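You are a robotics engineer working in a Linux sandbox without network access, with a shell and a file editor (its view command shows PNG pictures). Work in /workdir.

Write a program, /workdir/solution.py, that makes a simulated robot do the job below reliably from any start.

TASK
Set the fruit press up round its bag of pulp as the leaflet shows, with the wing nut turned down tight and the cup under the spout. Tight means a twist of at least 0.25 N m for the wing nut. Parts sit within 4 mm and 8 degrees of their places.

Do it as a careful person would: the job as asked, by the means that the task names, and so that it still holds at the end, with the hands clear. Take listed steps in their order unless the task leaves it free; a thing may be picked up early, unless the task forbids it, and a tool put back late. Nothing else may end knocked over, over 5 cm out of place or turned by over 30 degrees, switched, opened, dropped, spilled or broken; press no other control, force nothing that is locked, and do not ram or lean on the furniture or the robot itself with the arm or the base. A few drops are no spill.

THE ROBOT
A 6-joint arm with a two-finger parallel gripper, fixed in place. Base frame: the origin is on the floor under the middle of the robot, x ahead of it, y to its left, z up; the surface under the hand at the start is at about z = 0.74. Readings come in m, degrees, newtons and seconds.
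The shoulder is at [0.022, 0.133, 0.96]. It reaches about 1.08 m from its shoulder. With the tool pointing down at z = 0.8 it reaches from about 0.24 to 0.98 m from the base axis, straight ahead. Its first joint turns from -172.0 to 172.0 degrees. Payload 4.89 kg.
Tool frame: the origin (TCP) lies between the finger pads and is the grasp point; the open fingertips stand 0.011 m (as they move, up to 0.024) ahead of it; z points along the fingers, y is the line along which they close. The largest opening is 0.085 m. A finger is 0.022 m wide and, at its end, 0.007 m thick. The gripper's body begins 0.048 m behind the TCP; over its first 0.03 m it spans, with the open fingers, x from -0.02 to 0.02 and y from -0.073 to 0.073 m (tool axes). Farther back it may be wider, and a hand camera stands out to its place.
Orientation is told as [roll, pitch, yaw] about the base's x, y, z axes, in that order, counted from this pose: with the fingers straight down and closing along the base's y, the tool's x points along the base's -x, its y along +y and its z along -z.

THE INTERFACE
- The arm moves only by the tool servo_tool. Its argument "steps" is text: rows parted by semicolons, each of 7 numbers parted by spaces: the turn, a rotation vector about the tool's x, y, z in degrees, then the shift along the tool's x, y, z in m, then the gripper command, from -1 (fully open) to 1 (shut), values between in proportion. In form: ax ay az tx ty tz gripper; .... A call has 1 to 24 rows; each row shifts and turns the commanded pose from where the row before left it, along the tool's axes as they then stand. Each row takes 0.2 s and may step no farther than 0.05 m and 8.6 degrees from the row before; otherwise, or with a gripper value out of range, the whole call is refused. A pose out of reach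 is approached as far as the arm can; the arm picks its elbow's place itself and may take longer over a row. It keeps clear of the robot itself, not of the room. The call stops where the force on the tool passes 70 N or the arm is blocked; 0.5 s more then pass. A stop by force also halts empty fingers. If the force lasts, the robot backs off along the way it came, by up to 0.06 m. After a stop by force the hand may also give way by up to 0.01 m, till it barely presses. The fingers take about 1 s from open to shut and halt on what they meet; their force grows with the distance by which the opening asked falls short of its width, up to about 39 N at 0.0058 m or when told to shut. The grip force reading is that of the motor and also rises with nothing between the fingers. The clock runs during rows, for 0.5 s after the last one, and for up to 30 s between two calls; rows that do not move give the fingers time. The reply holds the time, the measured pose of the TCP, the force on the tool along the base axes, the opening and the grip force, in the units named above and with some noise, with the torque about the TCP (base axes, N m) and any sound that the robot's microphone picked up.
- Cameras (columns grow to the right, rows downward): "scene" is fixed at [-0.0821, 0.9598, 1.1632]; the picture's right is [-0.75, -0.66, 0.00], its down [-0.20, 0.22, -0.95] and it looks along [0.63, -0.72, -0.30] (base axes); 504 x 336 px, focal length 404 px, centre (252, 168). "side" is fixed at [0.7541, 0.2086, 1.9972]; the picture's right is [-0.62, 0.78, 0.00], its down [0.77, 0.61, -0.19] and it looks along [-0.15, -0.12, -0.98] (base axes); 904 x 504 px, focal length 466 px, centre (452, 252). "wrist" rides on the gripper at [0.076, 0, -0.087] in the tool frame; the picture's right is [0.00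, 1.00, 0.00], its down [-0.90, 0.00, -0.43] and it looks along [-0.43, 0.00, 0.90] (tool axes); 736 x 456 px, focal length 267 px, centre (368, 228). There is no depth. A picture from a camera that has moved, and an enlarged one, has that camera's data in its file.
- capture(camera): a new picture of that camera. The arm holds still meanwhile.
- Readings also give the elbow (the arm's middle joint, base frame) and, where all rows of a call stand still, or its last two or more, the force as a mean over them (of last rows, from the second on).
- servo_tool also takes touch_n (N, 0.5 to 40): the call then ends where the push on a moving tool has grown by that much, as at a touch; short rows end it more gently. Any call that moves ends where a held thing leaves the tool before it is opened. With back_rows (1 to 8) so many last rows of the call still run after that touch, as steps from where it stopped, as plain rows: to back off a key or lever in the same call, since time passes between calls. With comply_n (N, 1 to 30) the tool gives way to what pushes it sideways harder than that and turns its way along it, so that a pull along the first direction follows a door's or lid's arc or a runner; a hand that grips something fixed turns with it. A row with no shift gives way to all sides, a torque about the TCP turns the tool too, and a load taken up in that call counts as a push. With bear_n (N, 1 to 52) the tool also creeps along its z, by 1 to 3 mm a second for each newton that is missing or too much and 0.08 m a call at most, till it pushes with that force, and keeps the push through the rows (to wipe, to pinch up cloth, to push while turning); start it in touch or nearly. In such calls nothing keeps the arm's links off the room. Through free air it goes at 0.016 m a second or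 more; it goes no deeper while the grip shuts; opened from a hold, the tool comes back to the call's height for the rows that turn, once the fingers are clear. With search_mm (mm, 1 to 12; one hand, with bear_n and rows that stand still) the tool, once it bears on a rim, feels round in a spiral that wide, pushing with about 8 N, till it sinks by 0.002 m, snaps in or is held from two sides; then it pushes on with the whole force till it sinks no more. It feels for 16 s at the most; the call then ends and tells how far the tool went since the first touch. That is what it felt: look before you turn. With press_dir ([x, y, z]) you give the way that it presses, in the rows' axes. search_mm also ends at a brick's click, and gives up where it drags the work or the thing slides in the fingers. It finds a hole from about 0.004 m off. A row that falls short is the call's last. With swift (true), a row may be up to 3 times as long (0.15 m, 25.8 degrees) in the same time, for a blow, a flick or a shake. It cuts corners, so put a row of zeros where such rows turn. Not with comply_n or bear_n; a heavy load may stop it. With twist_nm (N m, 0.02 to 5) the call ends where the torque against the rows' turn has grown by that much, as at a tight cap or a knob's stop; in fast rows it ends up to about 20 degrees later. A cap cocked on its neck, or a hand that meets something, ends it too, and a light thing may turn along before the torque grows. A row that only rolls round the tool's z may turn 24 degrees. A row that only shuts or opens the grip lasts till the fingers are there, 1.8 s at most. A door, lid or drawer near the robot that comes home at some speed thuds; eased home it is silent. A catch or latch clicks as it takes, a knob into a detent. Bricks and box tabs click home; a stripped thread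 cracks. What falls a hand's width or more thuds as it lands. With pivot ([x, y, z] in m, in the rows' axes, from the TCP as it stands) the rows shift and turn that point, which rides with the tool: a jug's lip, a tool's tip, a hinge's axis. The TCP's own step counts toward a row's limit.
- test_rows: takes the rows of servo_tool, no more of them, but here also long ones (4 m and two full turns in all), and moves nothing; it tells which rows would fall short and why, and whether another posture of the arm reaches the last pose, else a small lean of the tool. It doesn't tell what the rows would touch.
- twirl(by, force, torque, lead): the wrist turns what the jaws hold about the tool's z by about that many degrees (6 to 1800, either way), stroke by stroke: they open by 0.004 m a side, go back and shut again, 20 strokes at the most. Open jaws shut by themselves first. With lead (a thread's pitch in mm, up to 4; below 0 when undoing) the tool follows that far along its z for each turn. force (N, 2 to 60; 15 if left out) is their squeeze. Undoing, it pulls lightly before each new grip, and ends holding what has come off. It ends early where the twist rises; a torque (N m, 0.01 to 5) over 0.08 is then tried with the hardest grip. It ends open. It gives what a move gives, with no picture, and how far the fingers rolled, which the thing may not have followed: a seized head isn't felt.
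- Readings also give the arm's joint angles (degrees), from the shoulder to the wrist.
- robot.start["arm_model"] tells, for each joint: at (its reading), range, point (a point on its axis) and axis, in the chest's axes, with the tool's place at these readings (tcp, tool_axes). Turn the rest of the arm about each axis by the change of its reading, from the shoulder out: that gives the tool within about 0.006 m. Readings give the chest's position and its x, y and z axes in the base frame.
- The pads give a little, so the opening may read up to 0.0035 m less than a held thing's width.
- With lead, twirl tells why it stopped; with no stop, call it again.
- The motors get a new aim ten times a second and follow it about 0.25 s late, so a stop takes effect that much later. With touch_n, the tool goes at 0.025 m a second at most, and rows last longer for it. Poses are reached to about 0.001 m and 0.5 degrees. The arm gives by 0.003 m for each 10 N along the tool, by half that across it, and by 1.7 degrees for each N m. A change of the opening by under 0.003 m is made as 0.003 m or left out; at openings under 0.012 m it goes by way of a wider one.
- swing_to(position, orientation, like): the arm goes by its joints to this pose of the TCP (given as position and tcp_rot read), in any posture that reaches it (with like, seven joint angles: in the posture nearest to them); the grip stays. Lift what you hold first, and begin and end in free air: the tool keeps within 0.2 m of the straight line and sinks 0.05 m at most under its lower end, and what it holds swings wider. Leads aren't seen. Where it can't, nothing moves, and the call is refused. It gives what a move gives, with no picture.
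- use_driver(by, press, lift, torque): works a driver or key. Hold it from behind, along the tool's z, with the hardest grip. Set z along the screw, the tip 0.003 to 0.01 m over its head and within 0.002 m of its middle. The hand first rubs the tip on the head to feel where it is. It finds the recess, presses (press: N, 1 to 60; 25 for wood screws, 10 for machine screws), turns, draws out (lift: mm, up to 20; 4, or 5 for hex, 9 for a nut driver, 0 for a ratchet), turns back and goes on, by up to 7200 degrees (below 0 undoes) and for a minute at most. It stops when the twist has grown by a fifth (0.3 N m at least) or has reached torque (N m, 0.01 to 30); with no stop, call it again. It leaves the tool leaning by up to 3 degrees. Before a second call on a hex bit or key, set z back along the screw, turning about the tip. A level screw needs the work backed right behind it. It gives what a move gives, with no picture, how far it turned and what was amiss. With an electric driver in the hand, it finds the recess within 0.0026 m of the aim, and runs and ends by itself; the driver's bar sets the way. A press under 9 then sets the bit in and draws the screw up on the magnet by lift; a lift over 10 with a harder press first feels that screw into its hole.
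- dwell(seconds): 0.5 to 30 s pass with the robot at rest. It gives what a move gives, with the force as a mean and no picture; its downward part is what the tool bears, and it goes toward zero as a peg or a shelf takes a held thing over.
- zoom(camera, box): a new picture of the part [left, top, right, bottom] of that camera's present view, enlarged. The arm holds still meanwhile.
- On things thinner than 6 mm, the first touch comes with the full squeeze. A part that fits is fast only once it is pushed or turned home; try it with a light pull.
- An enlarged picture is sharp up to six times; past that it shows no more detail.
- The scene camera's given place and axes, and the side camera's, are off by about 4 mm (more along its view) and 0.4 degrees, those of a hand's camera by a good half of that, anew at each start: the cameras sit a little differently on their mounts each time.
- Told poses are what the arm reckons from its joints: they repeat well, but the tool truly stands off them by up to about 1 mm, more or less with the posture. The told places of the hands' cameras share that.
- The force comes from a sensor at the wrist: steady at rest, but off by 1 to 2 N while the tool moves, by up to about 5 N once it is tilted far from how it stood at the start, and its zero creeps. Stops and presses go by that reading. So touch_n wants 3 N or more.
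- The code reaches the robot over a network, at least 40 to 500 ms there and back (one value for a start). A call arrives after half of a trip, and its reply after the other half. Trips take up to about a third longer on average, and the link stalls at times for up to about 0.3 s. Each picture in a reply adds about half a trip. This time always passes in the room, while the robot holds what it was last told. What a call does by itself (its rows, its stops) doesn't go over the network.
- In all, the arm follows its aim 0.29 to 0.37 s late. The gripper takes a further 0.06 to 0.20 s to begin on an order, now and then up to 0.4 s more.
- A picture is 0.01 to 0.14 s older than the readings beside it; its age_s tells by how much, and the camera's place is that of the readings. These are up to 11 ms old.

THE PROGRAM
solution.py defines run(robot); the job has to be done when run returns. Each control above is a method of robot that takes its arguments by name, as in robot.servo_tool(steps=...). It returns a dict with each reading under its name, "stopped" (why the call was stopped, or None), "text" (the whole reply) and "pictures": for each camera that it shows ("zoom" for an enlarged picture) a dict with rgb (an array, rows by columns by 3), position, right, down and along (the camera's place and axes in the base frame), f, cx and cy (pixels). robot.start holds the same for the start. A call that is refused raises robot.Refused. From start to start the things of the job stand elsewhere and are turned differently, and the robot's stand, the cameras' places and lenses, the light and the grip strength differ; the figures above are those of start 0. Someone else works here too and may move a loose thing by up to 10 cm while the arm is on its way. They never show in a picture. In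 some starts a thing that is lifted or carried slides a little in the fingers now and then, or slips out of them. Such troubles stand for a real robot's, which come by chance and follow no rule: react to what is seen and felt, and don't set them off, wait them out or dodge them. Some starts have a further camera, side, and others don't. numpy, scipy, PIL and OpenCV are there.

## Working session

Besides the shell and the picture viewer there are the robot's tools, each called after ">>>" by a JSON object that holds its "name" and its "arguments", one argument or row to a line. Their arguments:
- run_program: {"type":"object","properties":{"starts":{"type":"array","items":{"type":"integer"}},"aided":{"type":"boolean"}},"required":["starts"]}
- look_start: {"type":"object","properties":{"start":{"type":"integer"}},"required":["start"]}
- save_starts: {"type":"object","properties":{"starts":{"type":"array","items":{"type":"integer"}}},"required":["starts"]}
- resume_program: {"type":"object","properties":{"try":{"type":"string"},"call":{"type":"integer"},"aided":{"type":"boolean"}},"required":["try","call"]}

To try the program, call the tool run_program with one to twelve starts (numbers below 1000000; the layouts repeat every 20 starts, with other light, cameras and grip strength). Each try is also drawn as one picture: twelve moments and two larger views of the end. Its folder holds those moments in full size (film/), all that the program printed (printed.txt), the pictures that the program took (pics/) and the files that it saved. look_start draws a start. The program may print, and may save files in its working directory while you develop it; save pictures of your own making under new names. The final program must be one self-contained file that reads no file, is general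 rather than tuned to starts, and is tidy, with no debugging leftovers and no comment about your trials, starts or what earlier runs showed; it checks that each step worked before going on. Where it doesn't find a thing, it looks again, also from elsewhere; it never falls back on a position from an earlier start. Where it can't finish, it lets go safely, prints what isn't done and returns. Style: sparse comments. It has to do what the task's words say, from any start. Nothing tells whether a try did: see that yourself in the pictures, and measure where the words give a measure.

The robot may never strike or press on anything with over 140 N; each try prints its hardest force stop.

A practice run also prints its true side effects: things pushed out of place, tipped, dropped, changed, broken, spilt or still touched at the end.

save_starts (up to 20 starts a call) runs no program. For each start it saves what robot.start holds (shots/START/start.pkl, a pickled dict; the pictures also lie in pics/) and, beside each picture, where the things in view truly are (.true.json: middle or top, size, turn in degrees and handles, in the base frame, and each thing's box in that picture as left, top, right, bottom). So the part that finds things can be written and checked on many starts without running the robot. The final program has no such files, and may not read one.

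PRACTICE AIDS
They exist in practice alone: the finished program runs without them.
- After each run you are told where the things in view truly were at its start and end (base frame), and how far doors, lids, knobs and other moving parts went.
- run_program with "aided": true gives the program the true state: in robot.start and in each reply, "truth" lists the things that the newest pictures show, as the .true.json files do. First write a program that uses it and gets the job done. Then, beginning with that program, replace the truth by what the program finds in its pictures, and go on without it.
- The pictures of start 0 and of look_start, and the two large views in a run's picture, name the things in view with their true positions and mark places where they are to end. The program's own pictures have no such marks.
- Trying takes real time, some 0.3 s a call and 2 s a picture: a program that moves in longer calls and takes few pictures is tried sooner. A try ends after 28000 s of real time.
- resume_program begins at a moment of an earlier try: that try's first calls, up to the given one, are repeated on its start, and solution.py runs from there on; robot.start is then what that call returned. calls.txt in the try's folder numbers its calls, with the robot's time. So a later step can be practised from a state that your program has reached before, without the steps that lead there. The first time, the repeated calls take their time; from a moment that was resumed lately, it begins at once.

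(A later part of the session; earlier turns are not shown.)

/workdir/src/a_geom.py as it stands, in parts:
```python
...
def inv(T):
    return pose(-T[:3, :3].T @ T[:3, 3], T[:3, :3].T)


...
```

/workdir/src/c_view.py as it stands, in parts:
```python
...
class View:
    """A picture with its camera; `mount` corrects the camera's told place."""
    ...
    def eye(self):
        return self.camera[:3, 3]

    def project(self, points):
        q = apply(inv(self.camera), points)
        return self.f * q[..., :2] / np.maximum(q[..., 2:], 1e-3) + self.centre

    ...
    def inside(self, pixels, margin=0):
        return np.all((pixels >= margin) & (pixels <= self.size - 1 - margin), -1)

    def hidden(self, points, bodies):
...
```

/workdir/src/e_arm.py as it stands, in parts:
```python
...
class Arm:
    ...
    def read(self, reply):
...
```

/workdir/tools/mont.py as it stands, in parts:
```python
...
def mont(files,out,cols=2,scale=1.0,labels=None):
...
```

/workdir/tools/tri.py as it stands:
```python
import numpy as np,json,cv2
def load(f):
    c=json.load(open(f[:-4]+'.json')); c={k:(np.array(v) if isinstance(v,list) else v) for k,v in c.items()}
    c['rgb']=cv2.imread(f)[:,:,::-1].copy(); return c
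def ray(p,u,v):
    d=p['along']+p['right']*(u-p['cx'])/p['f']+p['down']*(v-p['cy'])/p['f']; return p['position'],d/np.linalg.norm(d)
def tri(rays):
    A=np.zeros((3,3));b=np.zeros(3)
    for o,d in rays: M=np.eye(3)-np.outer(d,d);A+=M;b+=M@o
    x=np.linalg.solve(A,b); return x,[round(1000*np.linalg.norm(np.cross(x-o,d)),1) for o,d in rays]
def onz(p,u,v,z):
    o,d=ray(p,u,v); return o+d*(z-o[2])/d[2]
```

```bash
cd /workdir && cat src/c_view.py src/e_arm.py tools/build.py tools/x_survey.py
```

```text
# ---------------------------------------------------------------- pictures and edge fitting

class View:
    """A picture with its camera; `mount` corrects the camera's told place."""

    def __init__(self, picture, tool, width, mount):
        axes = np.column_stack([picture[k] for k in ("right", "down", "along")])
        self.told = pose(picture["position"], Rotation.from_matrix(axes).as_matrix())
        self.camera = self.told @ mount
        self.f = picture["f"]
        self.centre = np.array([picture["cx"], picture["cy"]]) - 0.5
        self.rgb = np.asarray(picture["rgb"])[..., :3]
        self.size = np.array(self.rgb.shape[1::-1])
        self.tool = tool
        self.hand = [(hand_mesh(width), tool)]
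        self.smooth = cv2.GaussianBlur(self.rgb.astype(np.float32), (0, 0), 0.8)

    @property
    def eye(self):
        return self.camera[:3, 3]

    def project(self, points):
        q = apply(inv(self.camera), points)
        return self.f * q[..., :2] / np.maximum(q[..., 2:], 1e-3) + self.centre

    def on_level(self, pixels, z):
        q = (np.asarray(pixels, float) - self.centre) / self.f
        rays = np.concatenate([q, np.ones(q.shape[:-1] + (1,))], -1) @ self.camera[:3, :3].T
        return self.eye + rays * (z - self.eye[2]) / np.minimum(rays[..., 2:], -0.05)

    def scale(self, point):
        """Pixels to the metre at a point."""
        return self.f / max((point - self.eye) @ self.camera[:3, 2], 0.02)

    def inside(self, pixels, margin=0):
        return np.all((pixels >= margin) & (pixels <= self.size - 1 - margin), -1)

    def hidden(self, points, bodies):
        rays = points - self.eye
        limit = (1 + 0.0004 / norm(rays))[:, None]
        out = np.zeros(len(points), bool)
        for mesh, T in bodies:
            middle = apply(T, mesh.middle) - self.eye
            near = np.flatnonzero(~out & (norm(np.cross(unit(rays), middle)) < mesh.radius))
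            if not len(near):
                continue
            corners = (apply(T, mesh.points) - self.eye)[mesh.faces]
            front = corners[np.linalg.det(corners) < -1e-13]
            parts = np.linalg.inv(front).astype(np.float32)
            a, b, c = (rays[near].astype(np.float32) @ parts[:, :, k].T for k in range(3))
            out[near] = ((a >= 0) & (b >= 0) & (c >= 0) & (a + b + c > limit[near])).any(1)
        return out

    def outline(self, mesh, T, others=(), count=500):
        """Points along the visible edges of a mesh, and the edges' directions, in its own frame."""
        eye = apply(inv(T), self.eye)
        ends = mesh.points[mesh.edges]
        facing = np.einsum("efk,ek->ef", mesh.normals[mesh.edge_faces], unit(eye - ends[:, 0]))
        rim = (facing[:, 0] > 0) != (facing[:, 1] > 0)
        keep = rim | (mesh.sharp & (facing.min(1) > 0.12))
        ends, rim = ends[keep], rim[keep]
        pixels = self.project(apply(T, ends))
        lengths = np.minimum(norm(pixels[:, 1] - pixels[:, 0]), 2000)
        total = np.cumsum(lengths)
        stride = max(3.0, total[-1] / (2 * count))
        marks = np.arange(stride / 2, total[-1], stride)
        which = np.searchsorted(total, marks)
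        along = ends[which, 1] - ends[which, 0]
        points = ends[which, 1] - along * ((total[which] - marks) / lengths[which])[:, None]
        world = apply(T, points)
        seen = self.inside(self.project(world), 3)
        seen[seen] = ~self.hidden(world[seen], [(mesh, T), *others, *self.hand])
        return points[seen], unit(along[seen]), rim[which][seen]

    def across(self, points, along):
        pixels = self.project(points)
        tangent = unit(self.project(points + 1e-4 * along) - pixels)
        return pixels, tangent[:, ::-1] * [1, -1]

    def find_edges(self, pixels, normals, reach):
        """Offset and strength of the likeliest picture edge across each point."""
        steps = np.arange(-np.ceil(reach) - 3, np.ceil(reach) + 4)
        profile = 0
        for side in (-2, 0, 2):
            at = (pixels + side * normals[:, ::-1] * [1, -1])[:, None] + steps[:, None] * normals[:, None]
            profile = profile + cv2.remap(self.smooth, at.astype(np.float32), None, cv2.INTER_LINEAR,
                                          borderMode=cv2.BORDER_REPLICATE) / 3
        slope = (profile[:, 2:] - profile[:, :-2]) / (profile.mean((1, 2), keepdims=True) + 20)
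        grey = slope.mean(2, keepdims=True)
        strength = np.sqrt(grey[..., 0] ** 2 + 3 * ((slope - grey) ** 2).sum(2))
        before, here, after = strength[:, :-2], strength[:, 1:-1], strength[:, 2:]
        steps = steps[2:-2]
        merit = here / (here + 0.12) * np.exp(-1.5 * (steps / reach) ** 2)
        best = np.argmax(merit * ((here >= before) & (here > after)), 1)
        b, h, a = (s[np.arange(len(best)), best] for s in (before, here, after))
        peak = (h >= b) & (h > a)
        return steps[best] + np.clip(0.5 * (a - b) / np.maximum(2 * h - a - b, 1e-6), -0.5, 0.5), h * peak

    def match(self, T, points, along, reach):
        """Edge equations for a small twist of the body and one of the camera (metres)."""
        world = apply(T, points)
        pixels, normals = self.across(world, along @ T[:3, :3].T)
        q = apply(inv(self.camera), world)
        per_metre = self.f / q[:, 2]
        span = max(2.5, reach * np.median(per_metre))
        offset, strength = self.find_edges(pixels, normals, span)
        slope = np.c_[normals, -(normals * q[:, :2]).sum(1) / q[:, 2]]
        own = slope @ self.camera[:3, :3].T @ T[:3, :3]
        trust = np.clip((strength - 0.02) / 0.08, 0, 1)
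        return (np.c_[own, np.cross(points, own)], -np.c_[slope, np.cross(q, slope)],
                offset / per_metre, trust, span / per_metre)


# ---------------------------------------------------------------- the arm

DOWN = pose(rot=np.diag([-1.0, 1.0, -1.0]))
CAMERA = shift(0.076, 0, -0.087) @ turn(EY, -25.5)


class Trouble(Exception):
    """A step didn't work out; the caller may try again."""


def upright(p, yaw, pitch=0.0):
    """Tool pose with the fingers down and the camera looking toward `yaw`."""
    return spot(*p, yaw) @ turn(EY, pitch) @ DOWN


def raised(T, dz):
    return shift(z=dz) @ T


def heading(T):
    return bearing(T[:3, 1]) - 90


def blend(A, B, s, spin=None):
    """Pose between A and B; `spin` is the whole turn about the vertical on the way."""
    spin = wrap(heading(B) - heading(A)) if spin is None else spin
    rest = Rotation.from_matrix(A[:3, :3].T @ turn(EZ, -spin)[:3, :3] @ B[:3, :3]).as_rotvec()
    rot = turn(EZ, s * spin)[:3, :3] @ A[:3, :3] @ Rotation.from_rotvec(s * rest).as_matrix()
    return pose(A[:3, 3] + s * (B[:3, 3] - A[:3, 3]), rot)


def line(A, B, step, spin=None, degrees=7.5):
    spin = wrap(heading(B) - heading(A)) if spin is None else spin
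    turned = np.hypot(spin, gap(turn(EZ, spin) @ A, B)[1]) + 0.3 * gap(turn(EZ, spin) @ A, B)[1]
    n = int(np.ceil(max(gap(A, B)[0] / step, turned / degrees, 1)))
    return [blend(A, B, k / n, spin) for k in range(1, n + 1)]


class Arm:
    def __init__(self, robot):
        self.robot = robot
        model = robot.start["arm_model"]
        self.used = [i for i, a in enumerate(model["axis"]) if norm(np.array(a)) > 0.5]
        chest = pose(robot.start["chest position"], np.transpose(robot.start["chest axes"]))
        self.pivots = apply(chest, model["point"])[self.used]
        self.axes = unit(np.array(model["axis"])[self.used] @ chest[:3, :3].T)
        self.home = np.array(model["at"])[self.used]
        self.limits = np.array(model["range"])[self.used] + np.outer([5, 5, 12, 5, 5, 3], [1, -1])
        self.home_tool = chest @ pose(model["tcp"], np.transpose(model["tool_axes"]))
        self.skew = np.cross(np.eye(3)[None], self.axes[:, None])
        self.command = -1.0
        self.read(robot.start)

    def read(self, reply):
        rot = Rotation.from_euler("xyz", reply["tcp_rot"], degrees=True).as_matrix()
        self.tool = pose(reply["position"], rot) @ DOWN
        self.width = reply["width"]
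        self.force = np.array(reply["force"])
        self.moment = np.array(reply["moment"])
        self.joints = np.array(reply["joint angles"])[self.used]
        self.stopped = reply["stopped"]

    def forward(self, joints):
        q = np.radians(joints - self.home)[:, None, None]
        turns = np.eye(3) + np.sin(q) * self.skew + (1 - np.cos(q)) * self.skew @ self.skew
        rot, p = np.eye(3), np.zeros(3)
        pivots, axes = [], []
        for R, pivot, axis in zip(turns, self.pivots, self.axes):
            pivots.append(rot @ pivot + p)
            axes.append(rot @ axis)
            rot, p = rot @ R, p + rot @ (pivot - R @ pivot)
        return pose(p, rot) @ self.home_tool, np.array(pivots), np.array(axes)

    def solve(self, goal, seed=None):
        """Joint angles for a tool pose, or None out of reach. Without a seed the wrist picks its turn."""
        q = self.home.copy() if seed is None else seed.copy()
        if seed is None:
            q[0] += wrap(bearing(goal[:3, 3]) - bearing(self.home_tool[:3, 3]))
            q[5] += q[0] - self.home[0] - heading(goal) + heading(self.home_tool)
        for _ in range(25):
            T, pivots, axes = self.forward(q)
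            error = np.r_[goal[:3, 3] - T[:3, 3], 0.15 * np.cross(T[:3, :3].T, goal[:3, :3].T).sum(0)]
            if norm(error) < 3e-4:
                q[5] = wrap(q[5]) if seed is None else q[5]
                return q if np.all((q >= self.limits[:, 0]) & (q <= self.limits[:, 1])) else None
            J = np.vstack([np.cross(axes, T[:3, 3] - pivots).T, 0.3 * axes.T])
            step = np.degrees(np.linalg.solve(J.T @ J + 1e-5 * np.eye(6), J.T @ error))
            q += step * min(1, 25 / np.abs(step).max())
            q[2] = max(q[2], 3.0)
        return None

    def links(self, joints):
        """The forearm and the wrist as (end, end, radius)."""
        _, pivots, axes = self.forward(joints)
        elbow, first, second, third = pivots[2:]
        side = unit(second - first)
        return [(elbow + side * ((first - elbow) @ side), first, 0.05),
                (first - 0.03 * side, second, 0.048),
                (second - 0.03 * unit(third - second), third, 0.048),
                (third - 0.03 * axes[5], third + 0.08 * axes[5], 0.048)]

    def spin_to(self, goal):
        """The turn about the vertical that brings the tool to `goal` within the last joint's range."""
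        joints = self.solve(goal)
        if joints is None:
            raise Trouble("a pose is out of reach")
        change = joints - self.joints
        short = wrap(heading(goal) - heading(self.tool))
        return short + 360 * np.round((change[0] - change[5] - short) / 360)

    def follow(self, poses, **options):
        """Runs through the poses; True if nothing stopped the arm."""
        for k in range(0, len(poses), 24):
            chunk = [self.tool, *poses[k:k + 24]]
            if k:
                chunk[0] = poses[k - 1]
            steps = [untwist(inv(a) @ b) for a, b in zip(chunk, chunk[1:])]
            rows = [" ".join(f"{v:.6f}" for v in (*np.degrees(s[3:]), *s[:3], self.command)) for s in steps]
            self.read(self.robot.servo_tool(steps="; ".join(rows), **options))
            if self.stopped:
                return False
        return True

    def slide(self, goal, step=0.03, **options):
        return self.follow(line(self.tool, goal, step), **options)

    def jaws(self, width):
        self.command = float(np.clip(1 - 2 * width / OPENING, -1, 1))
        self.follow([self.tool])


import sys,glob
src=''.join(open(f).read() for f in sorted(glob.glob('/workdir/src/*.py'))).rstrip()+'\n'
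for f in sys.argv[1:]: src+='\n\n'+open(f).read()
open('/workdir/solution.py','w').write(src)
import pickle,time
def run(robot):
    arm=Arm(robot); out=dict(start={k:v for k,v in robot.start.items() if k!='pictures'},views=[])
    def go(T):
        arm.follow(line(arm.tool,T,0.045,arm.spin_to(T))+[T]*2)
    def snap(tag,pts=None):
        if pts is None: r=robot.capture(camera='wrist'); p=r['pictures']['wrist']
        else:
            C=arm.tool@CAMERA; q=apply(inv(C),pts); uv=np.c_[q[:,1],-q[:,0]]/q[:,2:]*266.6+[368,228]
            lo=np.maximum(uv.min(0),0); hi=np.minimum(uv.max(0),[736,456])
            r=robot.zoom(camera='wrist',box=[int(v) for v in (*lo,*hi)]); p=r['pictures']['zoom']
        out['views'].append((tag,p,arm.tool,arm.width,r.get('truth'))); return p
    def aim(P,height,yaw,lean):
        for l in lean:
            R=upright((0,0,0),yaw,8-l); eye=np.array([*P[:2],0.74+height])-height*np.tan(np.radians(l))*spot(0,0,0,yaw)[:3,0]
            T=pose(eye-R[:3,:3]@CAMERA[:3,3],R[:3,:3])
            if arm.solve(T) is not None and norm(T[:2,3])>0.33: go(T); return True
        return False
    b=bearing(arm.tool[:3,3])*0.7
    go(upright((0.42*np.cos(np.radians(b)),0.42*np.sin(np.radians(b)),1.25),b,-15))
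    p=snap('lookout'); v=View(p,arm.tool,arm.width,np.eye(4))
    X=np.log(v.smooth+6); red=((X[...,0]-X[...,1]>0.55)&(abs(X[...,1]-X[...,2])<0.25)).astype(np.uint8)
    n,lab,st,cen=cv2.connectedComponentsWithStats(red); k=1+st[1:,4].argmax()
    W=v.on_level(np.argwhere(lab==k)[:,::-1],0.81); c=W.mean(0)
    for _ in range(5):
        near=norm(W-c)<0.1; c[:2]=cv2.minEnclosingCircle(W[near,:2].astype(np.float32))[0]
    far=W[norm(W-c)>0.11]; yaw=bearing(far.mean(0)-c) if len(far)>3 else 180
    P=spot(c[0],c[1],0.74,yaw); out['press']=P; print('press',c,yaw)
    for y in (0.36,-0.36):
        aim(apply(P,(0,y,0)),0.48,yaw+180,(10,15,20,25,30,35,40))
        snap('side',apply(P,[(a,y+b,0) for a in (-.27,.23) for b in (-.33,.33)]))
        if y>0: snap('full')
    for dy,h in ((0,0.42),(90,0.42),(-90,0.38),(150,0.42)):
        if aim(apply(P,(0.03,0,0)),h,yaw+180+dy,(10,20,0,30,-10,-20)):
            snap('press',apply(P,[(a,b,z) for a in (-.11,.2) for b in (-.115,.115) for z in (0,.02)]+[(0,0,.25)]))
    T=arm.tool
    for d in [(0,0,0),(.01,0,0),(0,.002,0),(0,0,-.001),(0,0,-0.03),(0,0,0),(0.0005,0,0)]:
        G=shift(*d)@arm.tool; arm.slide(G); print(d,np.round(untwist(inv(G)@arm.tool)*[1000,1000,1000,57,57,57],2))
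    print(robot.test_rows(steps='0 0 0 0 0 -0.1 -1;0 0 0 0 0 -0.9 -1'))
    pickle.dump(out,open('dump.pkl','wb'))
```

```bash
cd /workdir && cat tools/meas.py tools/meshes0.py tools/mont.py; for d in runs/007_*; do echo $d; cut -c1-200 $d/printed.txt | tail -30; done
```

```text
import sys,pickle,json,glob
sys.path.insert(0,'/workdir/tools')
for f in ['a_geom','b_models','c_view']: exec(open(f'/workdir/src/{f}.py').read())
from tri import load
from mont import mont
np.set_printoptions(precision=4,suppress=True,linewidth=160)
def mkview(p,mount=np.eye(4),width=0.0853):
    v=View(p,np.eye(4),width,mount)
    c=25.5; CAM=pose((0.076,0,-0.087),np.column_stack([[0,1,0],[-np.cos(np.radians(c)),0,-np.sin(np.radians(c))],[-np.sin(np.radians(c)),0,np.cos(np.radians(c))]]))
    v.tool=v.told@inv(CAM); v.hand=[(hand_mesh(width),v.tool)]
    return v
def draw(v,bodies,s=2,crop=None):
    im=cv2.resize(v.rgb[:,:,::-1],None,fx=s,fy=s,interpolation=cv2.INTER_CUBIC)
    for i,(m,T) in enumerate(bodies):
        p,a,r=v.outline(m,T,bodies[:i]+bodies[i+1:],count=1500)
        for q in (v.project(apply(T,p))+0.5)*s-0.5: cv2.circle(im,(int(q[0]*16),int(q[1]*16)),10,(0,255,0),-1,cv2.LINE_AA,4)
    return im
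def shapefit(build,par,free,items,poses,mount,freemount=False,reaches=(4,3,2,1.5,1,1,.7,.7),dof=(0,1,5)):
    # items: (view, pose index)
    from scipy.spatial import cKDTree
    par=dict(par); poses=list(poses)
    for reach in reaches:
        m=build(**par); dm=[]
        for k in free:
            q=dict(par); q[k]+=0.1; dm.append((build(**q).points-m.points)/0.1)
        N=len(free)+6*len(poses)+6; A=[];B=[];W=[]
        for v,i in items:
            v.camera=v.told@mount; T=poses[i]
            p,a,rim=v.outline(m,T,count=900)
            if len(p)<5: continue
            J,Jc,r,t,sp=v.match(T,p,a,reach*MM)
            e=m.points[m.edges]; d=e[:,1]-e[:,0]
            tt=np.clip(np.einsum('pek,ek->pe',p[:,None]-e[None,:,0],d)/(d*d).sum(1),0,1)
            dist=norm(e[None,:,0]+tt[...,None]*d[None]-p[:,None]); w=dist.argmin(1); tt=tt[np.arange(len(p)),w][:,None]
            row=np.zeros((len(p),N))
            for j,dd in enumerate(dm): row[:,j]=((dd[m.edges[w,0]]*(1-tt)+dd[m.edges[w,1]]*tt)*J[:,:3]).sum(1)
            row[:,len(free)+6*i:len(free)+6*i+6]=J; row[:,-6:]=Jc
            A.append(row);B.append(r);W.append(np.c_[t,sp])
        A=np.vstack(A);B=np.concatenate(B);W=np.vstack(W)
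        lam=np.r_[np.full(len(free),1e-6*.5),np.tile([1e-2 if k in dof and k<3 else 1e-5 if k in dof else 1e9 for k in range(6)],len(poses)),([1e-2]*3+[1e-3]*3) if freemount else [1e9]*6]
        x=np.zeros(N)
        for _ in range(8):
            w=W[:,0]/(1+((B-A@x)/(0.3*W[:,1]))**2)**2
            x=np.linalg.solve((A.T*w)@A+np.diag(lam),(A.T*w)@B)
        for j,k in enumerate(free): par[k]+=x[j]
        for i in range(len(poses)): poses[i]=poses[i]@twist(x[len(free)+6*i:len(free)+6*i+6])
        mount=mount@twist(x[-6:])
    for v,i in items: v.camera=v.told@mount
    res=(B-A@x); print('rms mm',1000*np.sqrt((w*res**2).sum()/w.sum()),'inl',w.mean())
    print({k:round(float(v),2) for k,v in par.items()})
    for T in poses: print(T[:3,3],round(bearing(T[:3,0]),2))
    print('mount',untwist(mount)[:3]*1000,np.degrees(untwist(mount)[3:]))
    return par,poses,mount
MESH=dict(press=press_mesh(),leaflet=leaflet_mesh(),basket=basket_mesh(),pin=pin_mesh(),nut=nut_mesh(),
 cup=Mesh(("white",ring([(0.1,0),(26.5,0),(27.6,40),(25.8,40),(24.7,2),(0.1,2)],28)),("blue",tube(25.8,28.1,40,42,28))),
 plate=Mesh(("pale",tube(9.5,61.8,0,10,20,(-90,90))),("pale",box(23.5,38.5,-41.9,41.9,10,25.8))),
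 block=Mesh(("brown",box(-46,46,-10,10,0,20))),
 disc=Mesh(("black",ring([(8.8,0),(33,0),(33,6),(17,6),(17,18),(8.8,18)]))),
 washer=Mesh(("brass",ring([(8.8,0),(19,0),(19,9),(9.9,9),(8.8,8)],28))),
 holder=Mesh(("pale",box(-42,42,-25,25,0,25))))
NAMES={'basket half':'basket','locking pin':'pin','half moon plate':'plate','press block':'block','pressure disc':'disc','thrust washer':'washer','enamel cup':'cup','wing nut':'nut','pin holder':'holder'}
def truepose(t):
    k=NAMES[t['name']]; x,y,z=t['centre']; z0=t['foot_top_z'][0]
    if k=='basket': return k,spot(x,y,z0,t['yaw']+90)@shift(-0.0385)
    if k=='plate': return k,spot(x,y,z0,t['yaw']+90)@shift(-0.031)
    if k=='pin': return k,spot(x,y,z0+0.019,t['yaw']+90)
    return k,spot(x,y,z0,t['yaw'])
import sys,cv2,numpy as np
def mont(files,out,cols=2,scale=1.0,labels=None):
    ims=[cv2.imread(f) if isinstance(f,str) else f for f in files]
    ims=[cv2.resize(i,None,fx=scale,fy=scale,interpolation=cv2.INTER_AREA if scale<1 else cv2.INTER_CUBIC) for i in ims]
    h=max(i.shape[0] for i in ims);w=max(i.shape[1] for i in ims)
    rows=(len(ims)+cols-1)//cols
    M=np.zeros((rows*h,cols*w,3),np.uint8)
    for k,i in enumerate(ims):
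        r,c=divmod(k,cols);M[r*h:r*h+i.shape[0],c*w:c*w+i.shape[1]]=i
        t=labels[k] if labels else (files[k][-30:] if isinstance(files[k],str) else str(k))
        cv2.putText(M,t,(c*w+3,r*h+14),0,0.45,(255,0,255),1,cv2.LINE_AA)
    cv2.imwrite(out,M)
if __name__=='__main__':
    mont(sys.argv[4:],sys.argv[1],int(sys.argv[2]),float(sys.argv[3]))
runs/007_start0
press [0.58539128 0.09856293 0.81      ] 7.043573617149132
(0, 0, 0) [0. 0. 0. 0. 0. 0.]
(0.01, 0, 0) [-0.05 -0.63 -0.    0.    0.1   0.  ]
(0, 0.002, 0) [-0.44  0.51 -0.18 -0.   -0.1  -0.  ]
(0, 0, -0.001) [0.09 0.18 0.2  0.   0.   0.  ]
(0, 0, -0.03) [ 0.24 -0.43 -0.31  0.    0.1   0.  ]
(0, 0, 0) [-0.   0.  -0.1 -0.  -0.1 -0. ]
(0.0005, 0, 0) [ 0.46 -0.19 -0.02  0.    0.    0.  ]
{'stopped': None, 'text': 'would fall short: row 2 (row 2: joint 3 at its end (1 is at the shoulder); short by 0.635 m and 0.0 degrees; no clear posture reaches the last pose from here)', 'would fall 
runs/007_start12
press [0.73391974 0.089729   0.81      ] 6.86081686103179
(0, 0, 0) [0. 0. 0. 0. 0. 0.]
(0.01, 0, 0) [ 0.37 -0.16 -0.01  0.    0.    0.  ]
(0, 0.002, 0) [-0.59  0.15 -0.08  0.    0.    0.  ]
(0, 0, -0.001) [ 0.1  -0.04  0.1   0.    0.    0.  ]
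(0, 0, -0.03) [0.09 0.18 0.2  0.   0.   0.  ]
(0, 0, 0) [-0.01 -0.   -0.2   0.    0.    0.  ]
(0.0005, 0, 0) [ 0.46 -0.2  -0.02  0.    0.    0.  ]
{'stopped': None, 'text': 'would fall short: row 2 (row 2: joint 3 at its end (1 is at the shoulder); short by 0.765 m and 0.0 degrees; no clear posture reaches the last pose from here)', 'would fall 
runs/007_start9
press [0.44508162 0.14100908 0.81      ] 8.538866314429809
(0, 0, 0) [-0.09  0.04  0.    0.    0.    0.  ]
(0.01, 0, 0) [-0.28 -0.21  0.51  0.    0.    0.  ]
(0, 0.002, 0) [-0.11  0.26  0.1   0.    0.    0.  ]
(0, 0, -0.001) [-0.04  0.   -1.    0.    0.    0.  ]
(0, 0, -0.03) [-0.21 -0.02  0.31 -0.    0.1   0.  ]
(0, 0, 0) [ 0.09 -0.04 -0.1   0.   -0.1  -0.  ]
(0.0005, 0, 0) [ 0.46 -0.18 -0.02  0.    0.    0.  ]
{'stopped': None, 'text': 'would fall short: row 2 (row 2: joint 3 at its end (1 is at the shoulder); short by 0.569 m and 0.0 degrees; no clear posture reaches the last pose from here)', 'would fall 
```

View /workdir/start0/pics/000_scene.png

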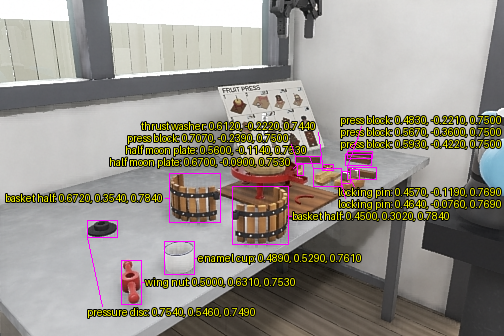

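```bash
cd /workdir && cat > tools/showdump.py <<'E'
import sys,pickle,cv2
sys.path.insert(0,'/workdir/tools')
from mont import mont
d=pickle.load(open(sys.argv[1]+'/dump.pkl','rb'))
ims=[v[1]['rgb'][:,:,::-1].copy() for v in d['views']]
mont(ims,'/workdir/v/m.png',2,1.0,[v[0] for v in d['views']])
E
python3 tools/showdump.py runs/007_start0; ls start0/pics runs/007_start0 runs/007_start0/pics
```

```text
runs/007_start0:
calls.txt
dump.pkl
film
film.png
pics
printed.txt
solution.py

runs/007_start0/pics:
000_scene.json
000_scene.png
000_side.json
000_side.png
000_wrist.json
000_wrist.png
002_wrist.json
002_wrist.png
006_zoom.json
006_zoom.png
007_wrist.json
007_wrist.png
013_zoom.json
013_zoom.png
015_zoom.json
015_zoom.png
018_zoom.json
018_zoom.png
022_zoom.json
022_zoom.png
025_zoom.json
025_zoom.png

start0/pics:
000_scene.json
000_scene.png
000_side.json
000_side.png
000_wrist.json
000_wrist.png
```

View /workdir/v/m.png

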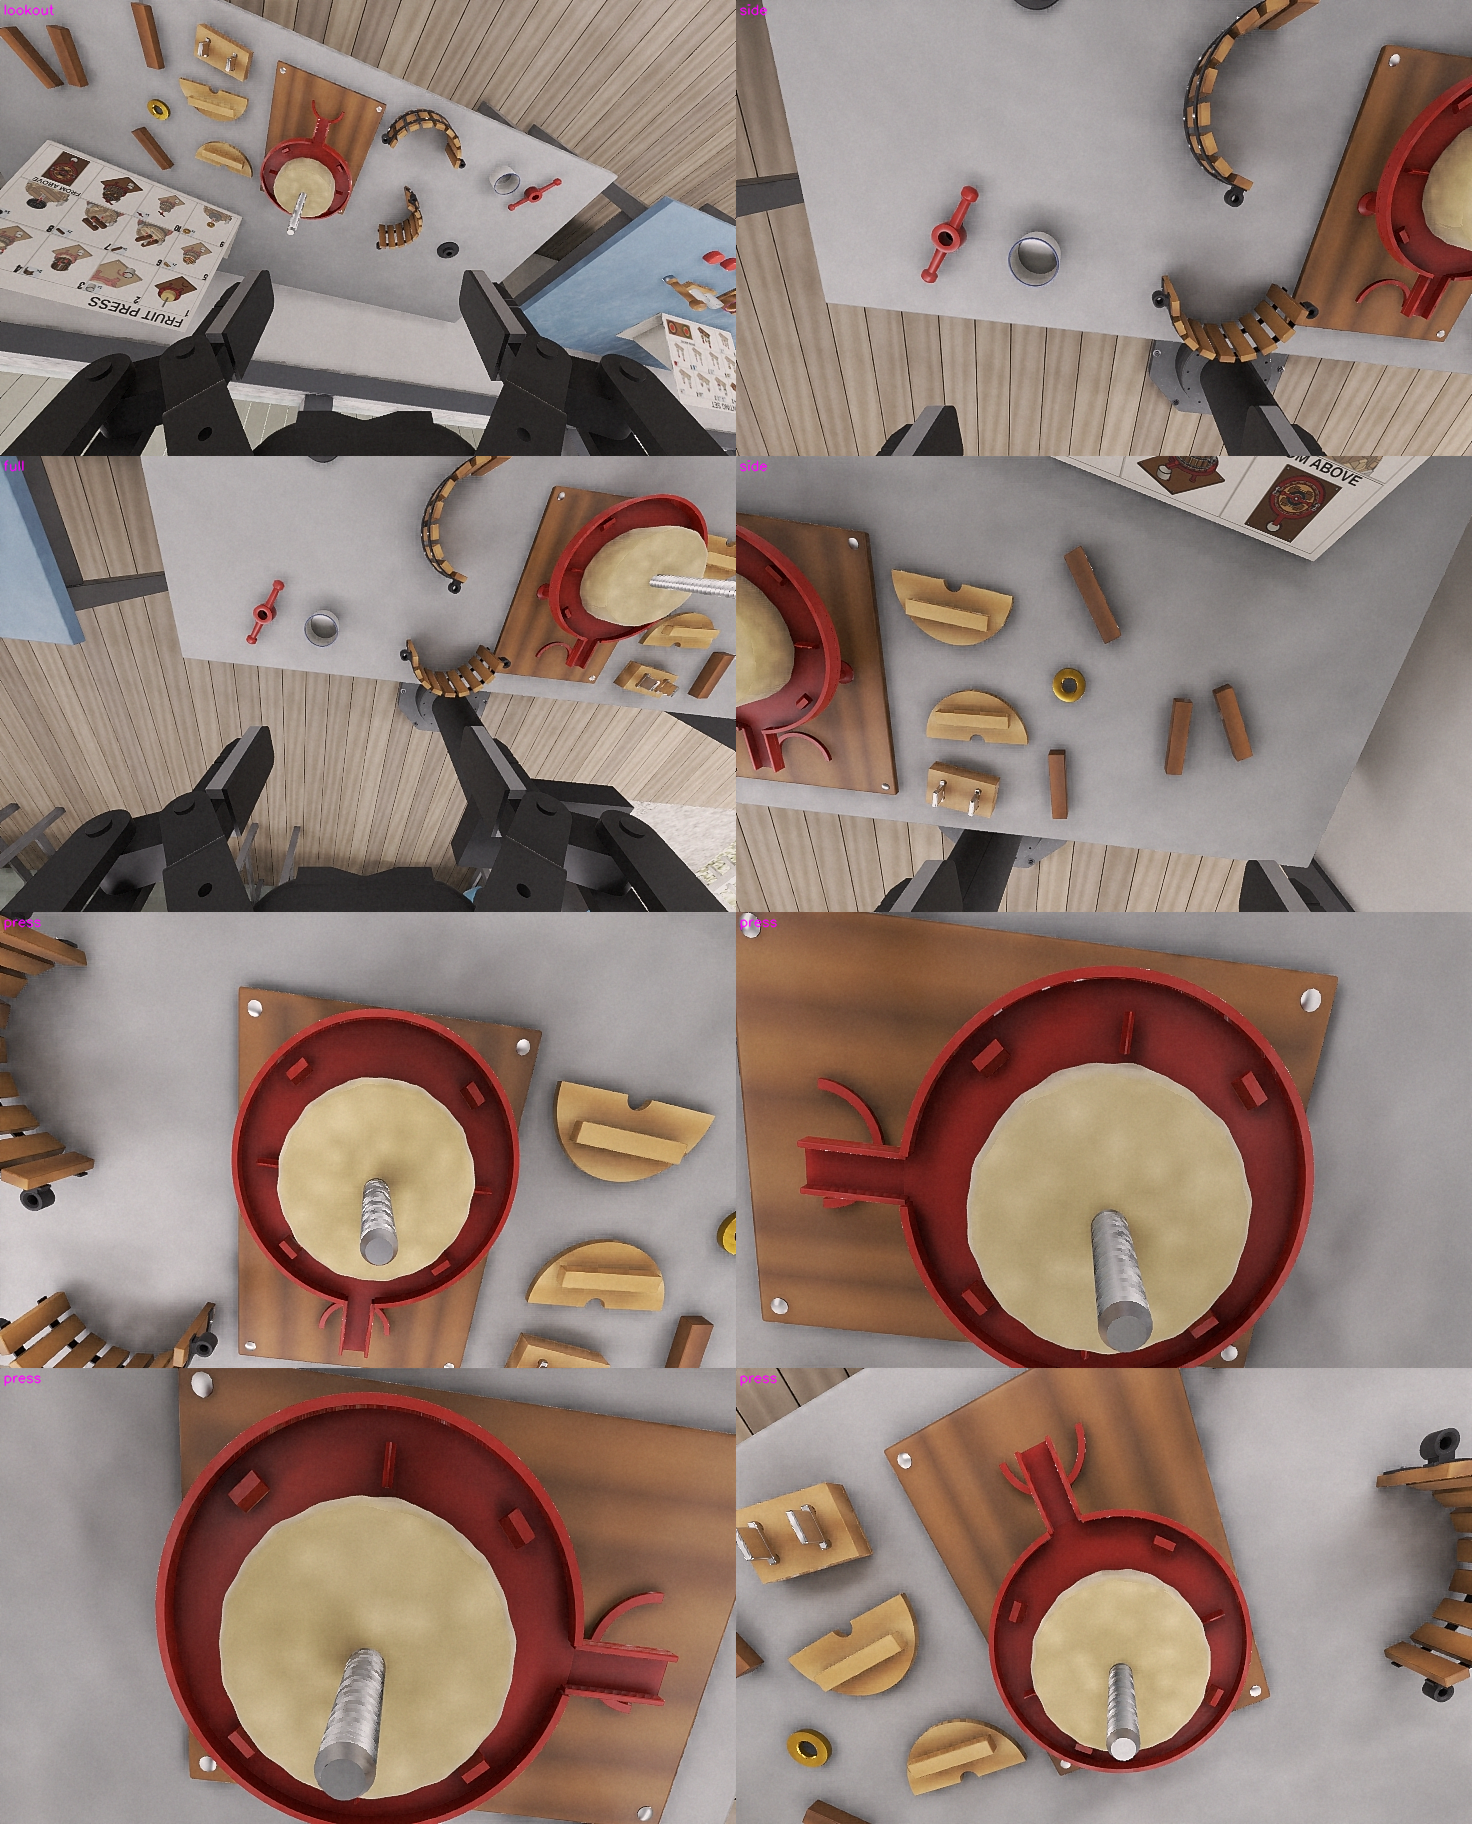

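```bash
cd /workdir && cat tools/col0.py tools/tri.py; ls shots/0 shots/0/pics; head -c 900 shots/0/pics/*side.true.json; df -h /workdir | tail -1; cat runs/007_start0/calls.txt | cut -c1-150 | head -12; cat runs/007_start0/pics/006_zoom.json
```

```text
exec(open('/workdir/tools/meas.py').read()); exec(open('/workdir/tools/meshes0.py').read())
import os
def labels(v,bodies):
    tri=[];mat=[];dep=[]
    for m,T in bodies+v.hand:
        P=apply(T,m.points); front=((v.eye-P[m.faces[:,0]])*(m.normals@T[:3,:3].T)).sum(1)>0
        z=apply(inv(v.camera),P)[:,2]; front&=(z[m.faces]>0.005).all(1)
        tri+=list(v.project(P)[m.faces[front]]); mat+=list(m.material[front] if m is not v.hand[0][0] else ['hand']*front.sum()); dep+=list(norm(P[m.faces[front]].mean(1)-v.eye))
    names=['table']+sorted(set(mat)); L=np.zeros(v.rgb.shape[:2],np.uint8)
    for i in np.argsort(dep)[::-1]: cv2.fillConvexPoly(L,np.round(np.clip(tri[i],-3000,3000)*16).astype(np.int32),names.index(mat[i]),8,4)
    return L,names
out={};ims=[]
for d in sorted(os.listdir('shots'),key=int):
    s=pickle.load(open(f'shots/{d}/start.pkl','rb')); v=mkview(s['pictures']['wrist'])
    bodies=[(MESH[k],T) for k,T in map(truepose,[t for t in json.load(open(f'shots/{d}/pics/000_wrist.true.json'))['things'] if t['name'] in NAMES])]
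    L,names=labels(v,bodies)
    X=np.log(v.smooth+6); P=np.array([T[:3,3] for m,T in bodies]); hull=np.zeros_like(L)
    cv2.fillConvexPoly(hull,cv2.convexHull(v.project(P).astype(np.int32)),1)
    tab=(hull>0)&(L==0); sat=np.ptp(X,axis=2); tab&=sat<np.percentile(sat[tab],30)+0.06
    ref=np.median(X[tab],0); 
    F=X-ref; F=np.stack([F[...,1],F[...,0]-F[...,1],F[...,1]-F[...,2]],-1)
    for i,n in enumerate(names):
        m=cv2.erode((L==i).astype(np.uint8),np.ones((3,3)))>0 if n!='blue' else L==i
        if n=='table': m=tab
        f=F[m]
        if len(f): out.setdefault(n,[]).append(f[np.random.choice(len(f),150)])
im=np.full((800,1600,3),255,np.uint8)
cols=dict(table=(150,150,150),black=(0,0,0),slat=(0,140,255),pale=(0,200,0),brown=(0,60,120),red=(0,0,255),brass=(0,220,220),white=(255,200,200),blue=(255,0,0),steel=(255,0,255),hand=(90,60,60))
for n,f in out.items():
    f=np.vstack(f); print(n,np.percentile(f,[5,50,95],axis=0).T.round(2).tolist())
    for l,a,b in f:
        cv2.circle(im,(int(150+a*400),int(650-b*300)),1,cols[n],-1); cv2.circle(im,(int(950+a*400),int(200-l*250)),1,cols[n],-1)
cv2.imwrite('v/a.png',im)
import numpy as np,json,cv2
def load(f):
    c=json.load(open(f[:-4]+'.json')); c={k:(np.array(v) if isinstance(v,list) else v) for k,v in c.items()}
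    c['rgb']=cv2.imread(f)[:,:,::-1].copy(); return c
def ray(p,u,v):
    d=p['along']+p['right']*(u-p['cx'])/p['f']+p['down']*(v-p['cy'])/p['f']; return p['position'],d/np.linalg.norm(d)
def tri(rays):
    A=np.zeros((3,3));b=np.zeros(3)
    for o,d in rays: M=np.eye(3)-np.outer(d,d);A+=M;b+=M@o
    x=np.linalg.solve(A,b); return x,[round(1000*np.linalg.norm(np.cross(x-o,d)),1) for o,d in rays]
def onz(p,u,v,z):
    o,d=ray(p,u,v); return o+d*(z-o[2])/d[2]
shots/0:
pics
start.pkl

shots/0/pics:
000_scene.json
000_scene.png
000_scene.true.json
000_side.json
000_side.png
000_side.true.json
000_wrist.json
000_wrist.png
000_wrist.true.json
{"time_s": 0.0, "things": [{"name": "basket half", "centre": [0.672, 0.354, 0.784], "size": [0.182, 0.071, 0.088], "yaw": -5.0, "tilt": 0, "foot_top_z": [0.74, 0.828], "box": [484, 318, 537, 374]}, {"name": "locking pin", "centre": [0.457, -0.119, 0.769], "size": [0.006, 0.03, 0.047], "yaw": -99.0, "tilt": 0, "foot_top_z": [0.746, 0.793], "box": [422, 177, 431, 187]}, {"name": "half moon plate", "centre": [0.67, -0.09, 0.753], "size": [0.124, 0.062, 0.026], "yaw": 86.0, "tilt": 0, "foot_top_z": [0.74, 0.766], "box": [362, 236, 401, 273]}, {"name": "basket half", "centre": [0.45, 0.302, 0.784], "size": [0.182, 0.071, 0.088], "yaw": 93.0, "tilt": 0, "foot_top_z": [0.74, 0.828], "box": [518, 255, 579, 303]}, {"name": "locking pin", "centre": [0.464, -0.076, 0.769], "size": [0.006, 0.03, 0.047], "yaw": -99.0, "tilt": 0, "foot_top_z": [0.746, 0.793], "box": [433, 189, 442, 199]}, {"name": "ha/dev/vda        252G  1.7G   80G   3% /
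1 2.1 s servo_tool
2 2.2 s capture
3 7.8 s servo_tool
4 8.7 s servo_tool
5 8.7 s zoom
6 8.8 s capture
7 14.4 s servo_tool
8 20.1 s servo_tool
9 21.2 s servo_tool
10 21.2 s zoom
11 24.2 s servo_tool
12 24.2 s zoom
{"position": [0.6236, 0.4664, 1.2209], "right": [0.1224, -0.9925, -0.0005], "down": [-0.8809, -0.1088, 0.4607], "along": [-0.4572, -0.0559, -0.8876], "f": 400.5, "cx": 368.0, "cy": 342.5, "age_s": 0.029}
```

```bash
cd /workdir && python3 - <<'E'
import sys,glob
sys.path.insert(0,'tools')
from mont import mont
fs=[glob.glob(f'shots/{k}/pics/*scene.png')[0] for k in range(20)]
mont(fs,'v/m.png',4,0.75,[str(k) for k in range(20)])
E
```

```text
(no output)
```

View /workdir/v/m.png

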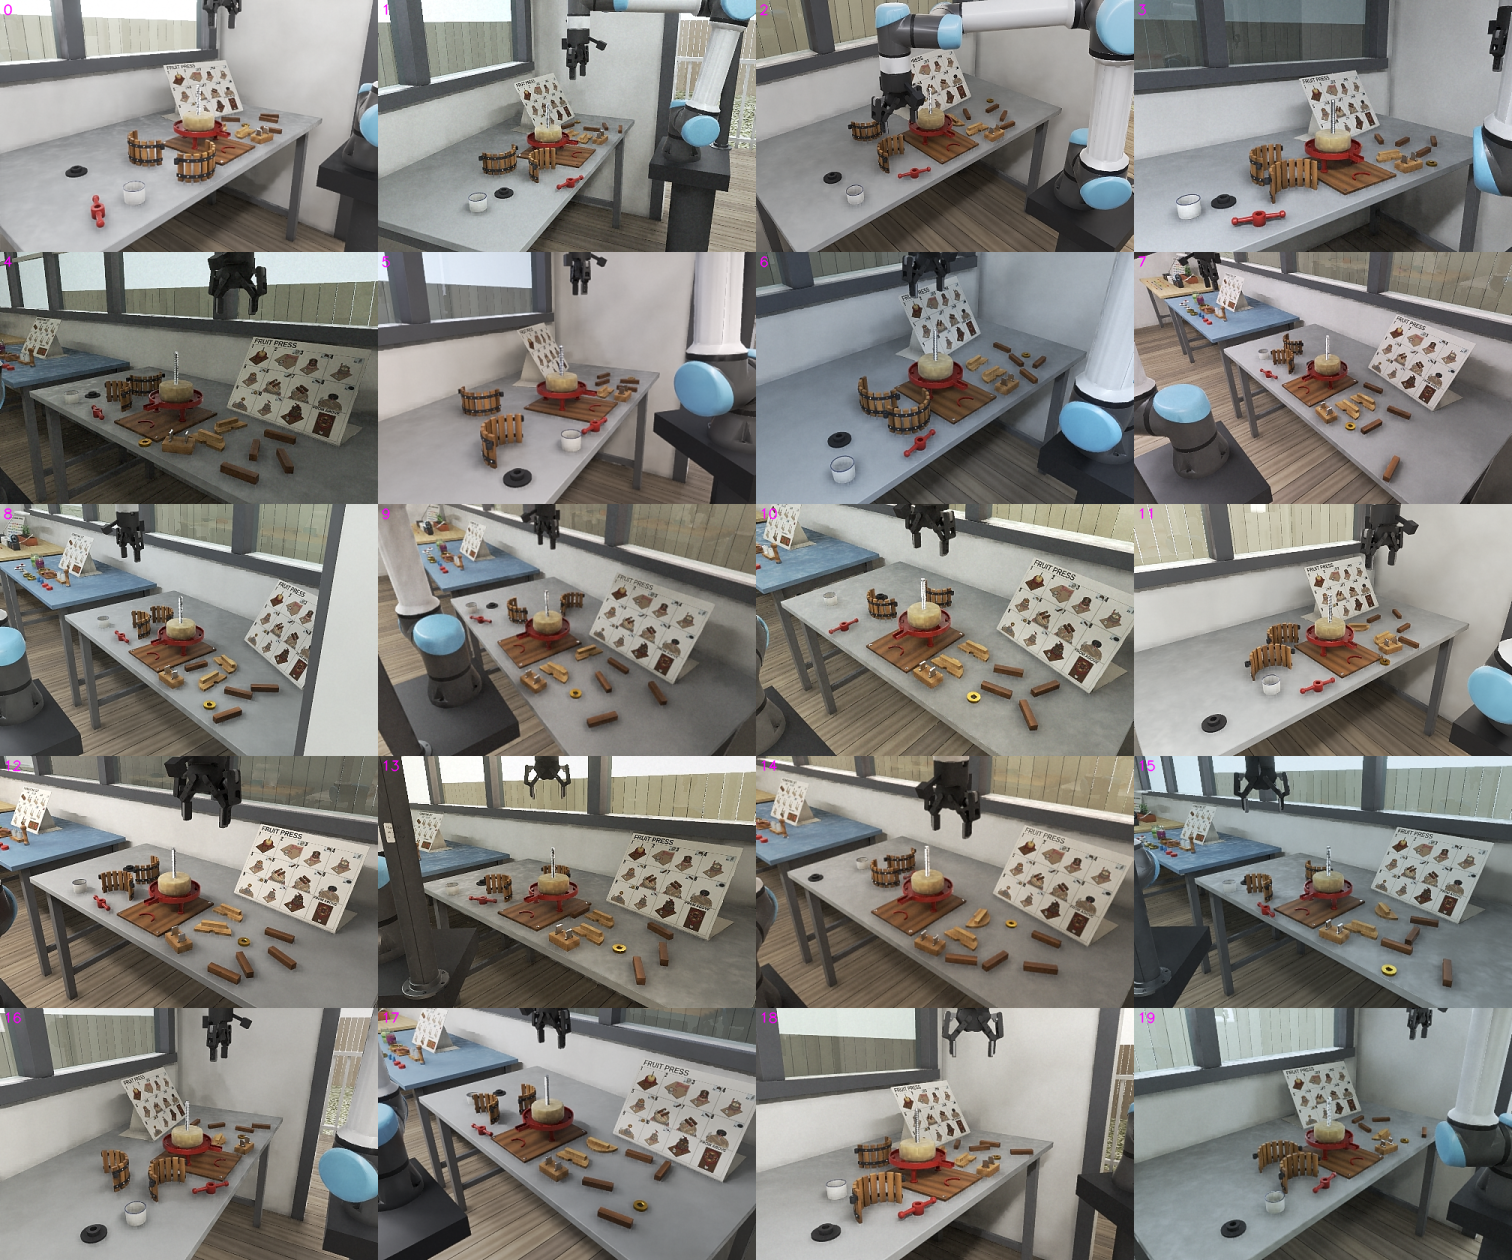

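```bash
cd /workdir && python3 tools/col0.py 2>&1 | cut -c1-160; python3 - <<'E'
import pickle,numpy as np
for k in range(20):
    s=pickle.load(open(f'/workdir/shots/{k}/start.pkl','rb')); print(k,np.round(s['position'],2),np.round(s['tcp_rot']),round(s['width'],3),end=' | ')
E
```

```text
table [[-0.33, -0.0, 0.2], [-0.01, -0.0, 0.02], [-0.02, -0.0, 0.02]]
black [[-1.55, -0.94, -0.26], [-0.01, 0.02, 0.34], [-0.04, -0.01, 0.44]]
blue [[-0.47, -0.05, 0.21], [-0.03, -0.01, 0.01], [-0.14, -0.04, 0.02]]
brass [[-0.86, -0.35, 0.08], [0.07, 0.23, 0.29], [0.17, 0.81, 1.09]]
brown [[-1.04, -0.67, -0.35], [0.09, 0.34, 0.39], [0.06, 0.32, 0.41]]
hand [[-1.65, -1.05, 0.19], [-0.02, 0.01, 0.05], [-0.02, 0.01, 0.06]]
pale [[-0.49, -0.14, 0.07], [0.13, 0.21, 0.29], [0.21, 0.41, 0.48]]
red [[-1.63, -0.76, -0.19], [0.2, 0.78, 1.09], [-0.0, 0.05, 0.1]]
slat [[-1.17, -0.65, -0.05], [0.08, 0.29, 0.37], [0.05, 0.35, 0.48]]
steel [[-0.69, -0.36, 0.07], [0.03, 0.19, 0.3], [0.03, 0.22, 0.42]]
white [[-0.53, -0.01, 0.22], [-0.01, 0.01, 0.03], [-0.01, 0.02, 0.05]]
0 [0.43 0.25 1.18] [ 0. -0.  0.] 0.085 | 1 [0.4  0.28 1.14] [ 0.  0. -0.] 0.085 | 2 [0.38 0.45 1.1 ] [0. 0. 0.] 0.085 | 3 [ 0.37 -0.27  1.09] [0. 0. 0.] 0.085 | 4 [ 0.63 -0.15  1.12] [0. 0. 0.] 0.085 | 5 [ 0.31 -0.49  1.16] [0. 0. 0.] 0.085 | 6 [0.53 0.17 1.14] [0. 0. 0.] 0.085 | 7 [0.34 0.47 1.18] [0. 0. 0.] 0.085 | 8 [0.54 0.13 1.15] [0. 0. 0.] 0.085 | 9 [0.52 0.21 1.14] [0. 0. 0.] 0.085 | 10 [ 0.55 -0.12  1.15] [ 0.  0. -0.] 0.085 | 11 [0.45 0.1  1.14] [0. 0. 0.] 0.085 | 12 [ 0.5  -0.26  1.18] [0. 0. 0.] 0.085 | 13 [ 0.37 -0.43  1.16] [-0. -0. -0.] 0.085 | 14 [ 0.53 -0.18  1.14] [ 0. -0. -0.] 0.085 | 15 [ 0.2  -0.4   1.14] [0. 0. 0.] 0.085 | 16 [ 0.55 -0.12  1.14] [ 0. -0.  0.] 0.085 | 17 [ 0.56 -0.07  1.12] [ 0. -0.  0.] 0.085 |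 18 [0.13 0.47 1.15] [-0.  0.  0.] 0.085 | 19 [ 0.5  -0.25  1.19] [ 0.  0. -0.] 0.085 | 
```

```bash
cd /workdir && cat > /tmp/e.py <<'E'
exec(open('/workdir/tools/meas.py').read())
for r in ('007_start0','007_start9','007_start12'):
    d=pickle.load(open(f'runs/{r}/dump.pkl','rb'))
    vs=[View(p,t,w,np.eye(4)) for _,p,t,w,_ in d['views']]
    c=d['press'][:3,3]; G=np.array([(c[0]+x,c[1]+y,0.74) for x in np.arange(-.15,.2,.01) for y in np.arange(-.5,.5,.01)])
    def col(v):
        px=v.project(G); ok=v.inside(px,2)&~v.hidden(G,v.hand); q=np.clip(px,0,v.size-1).astype(int); X=np.log(v.smooth[q[:,1],q[:,0]]+6); return X,ok&(np.ptp(X,axis=1)<0.2)
    X0,o0=col(vs[0]); print(r,np.round(inv(vs[0].tool)@vs[0].told,4)[:3].tolist(),vs[0].f)
    for v in vs:
        X,o=col(v); print('  ',(o&o0).sum(),np.median((X-X0)[o&o0],0).round(3),np.median(X[o&o0],0).round(2))
import os
print({t['foot_top_z'][0] for k in range(40) for f in glob.glob(f'shots/{k}/pics/*true.json') for t in json.load(open(f))['things'] if t['name']=='press block'})
print({round(pickle.load(open(f'shots/{k}/start.pkl','rb'))['pictures']['wrist']['f']) for k in range(40)})
E
python3 /tmp/e.py
```

```text
007_start0 [[0.0004, -0.9029, -0.4299, 0.0763], [1.0, 0.0009, -0.0008, 0.0009], [0.0011, -0.4299, 0.9029, -0.0875]] 266.6
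   2211 [0. 0. 0.] [5.1  5.07 5.07]
   1027 [-0.052 -0.052 -0.046] [5.11 5.08 5.09]
   1252 [-0.005 -0.006 -0.006] [5.14 5.11 5.11]
   978 [-0.034 -0.035 -0.033] [5.02 4.99 4.99]
   908 [0.092 0.093 0.094] [5.17 5.14 5.14]
   86 [-0.033 -0.029 -0.026] [5.05 5.01 5.  ]
   87 [0.006 0.006 0.008] [5.09 5.05 5.06]
   945 [0.053 0.052 0.053] [5.14 5.1  5.1 ]
007_start9 [[0.0018, -0.9033, -0.4291, 0.0766], [1.0, 0.0016, 0.0008, 0.0002], [0.0, -0.4291, 0.9033, -0.0874]] 266.6
   2101 [0. 0. 0.] [4.97 4.94 4.92]
   995 [0.008 0.007 0.004] [5.07 5.05 5.03]
   1243 [0.024 0.023 0.023] [5.06 5.04 5.01]
   821 [-0.023 -0.022 -0.023] [4.76 4.73 4.7 ]
   895 [0.008 0.011 0.012] [4.98 4.95 4.93]
   133 [0.106 0.108 0.106] [4.99 4.96 4.94]
   138 [0.091 0.09  0.089] [5.   4.98 4.96]
   994 [-0.016 -0.017 -0.019] [4.92 4.88 4.85]
007_start12 [[-0.0003, -0.903, -0.4296, 0.0754], [1.0, -0.0009, 0.0014, -0.0011], [-0.0016, -0.4296, 0.903, -0.0872]] 266.6
   2072 [0. 0. 0.] [4.92 4.95 4.94]
   748 [-0.153 -0.148 -0.147] [4.93 4.95 4.95]
   1062 [-0.04 -0.04 -0.04] [4.98 5.   4.99]
   1098 [-0.04  -0.039 -0.037] [4.86 4.89 4.87]
   860 [0.029 0.033 0.034] [4.98 5.01 5.  ]
   92 [-0.029 -0.028 -0.031] [4.94 4.97 4.96]
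   88 [-0.181 -0.188 -0.185] [4.67 4.69 4.68]
   888 [-0.039 -0.037 -0.036] [4.9  4.93 4.92]
{0.74}
{267}
```

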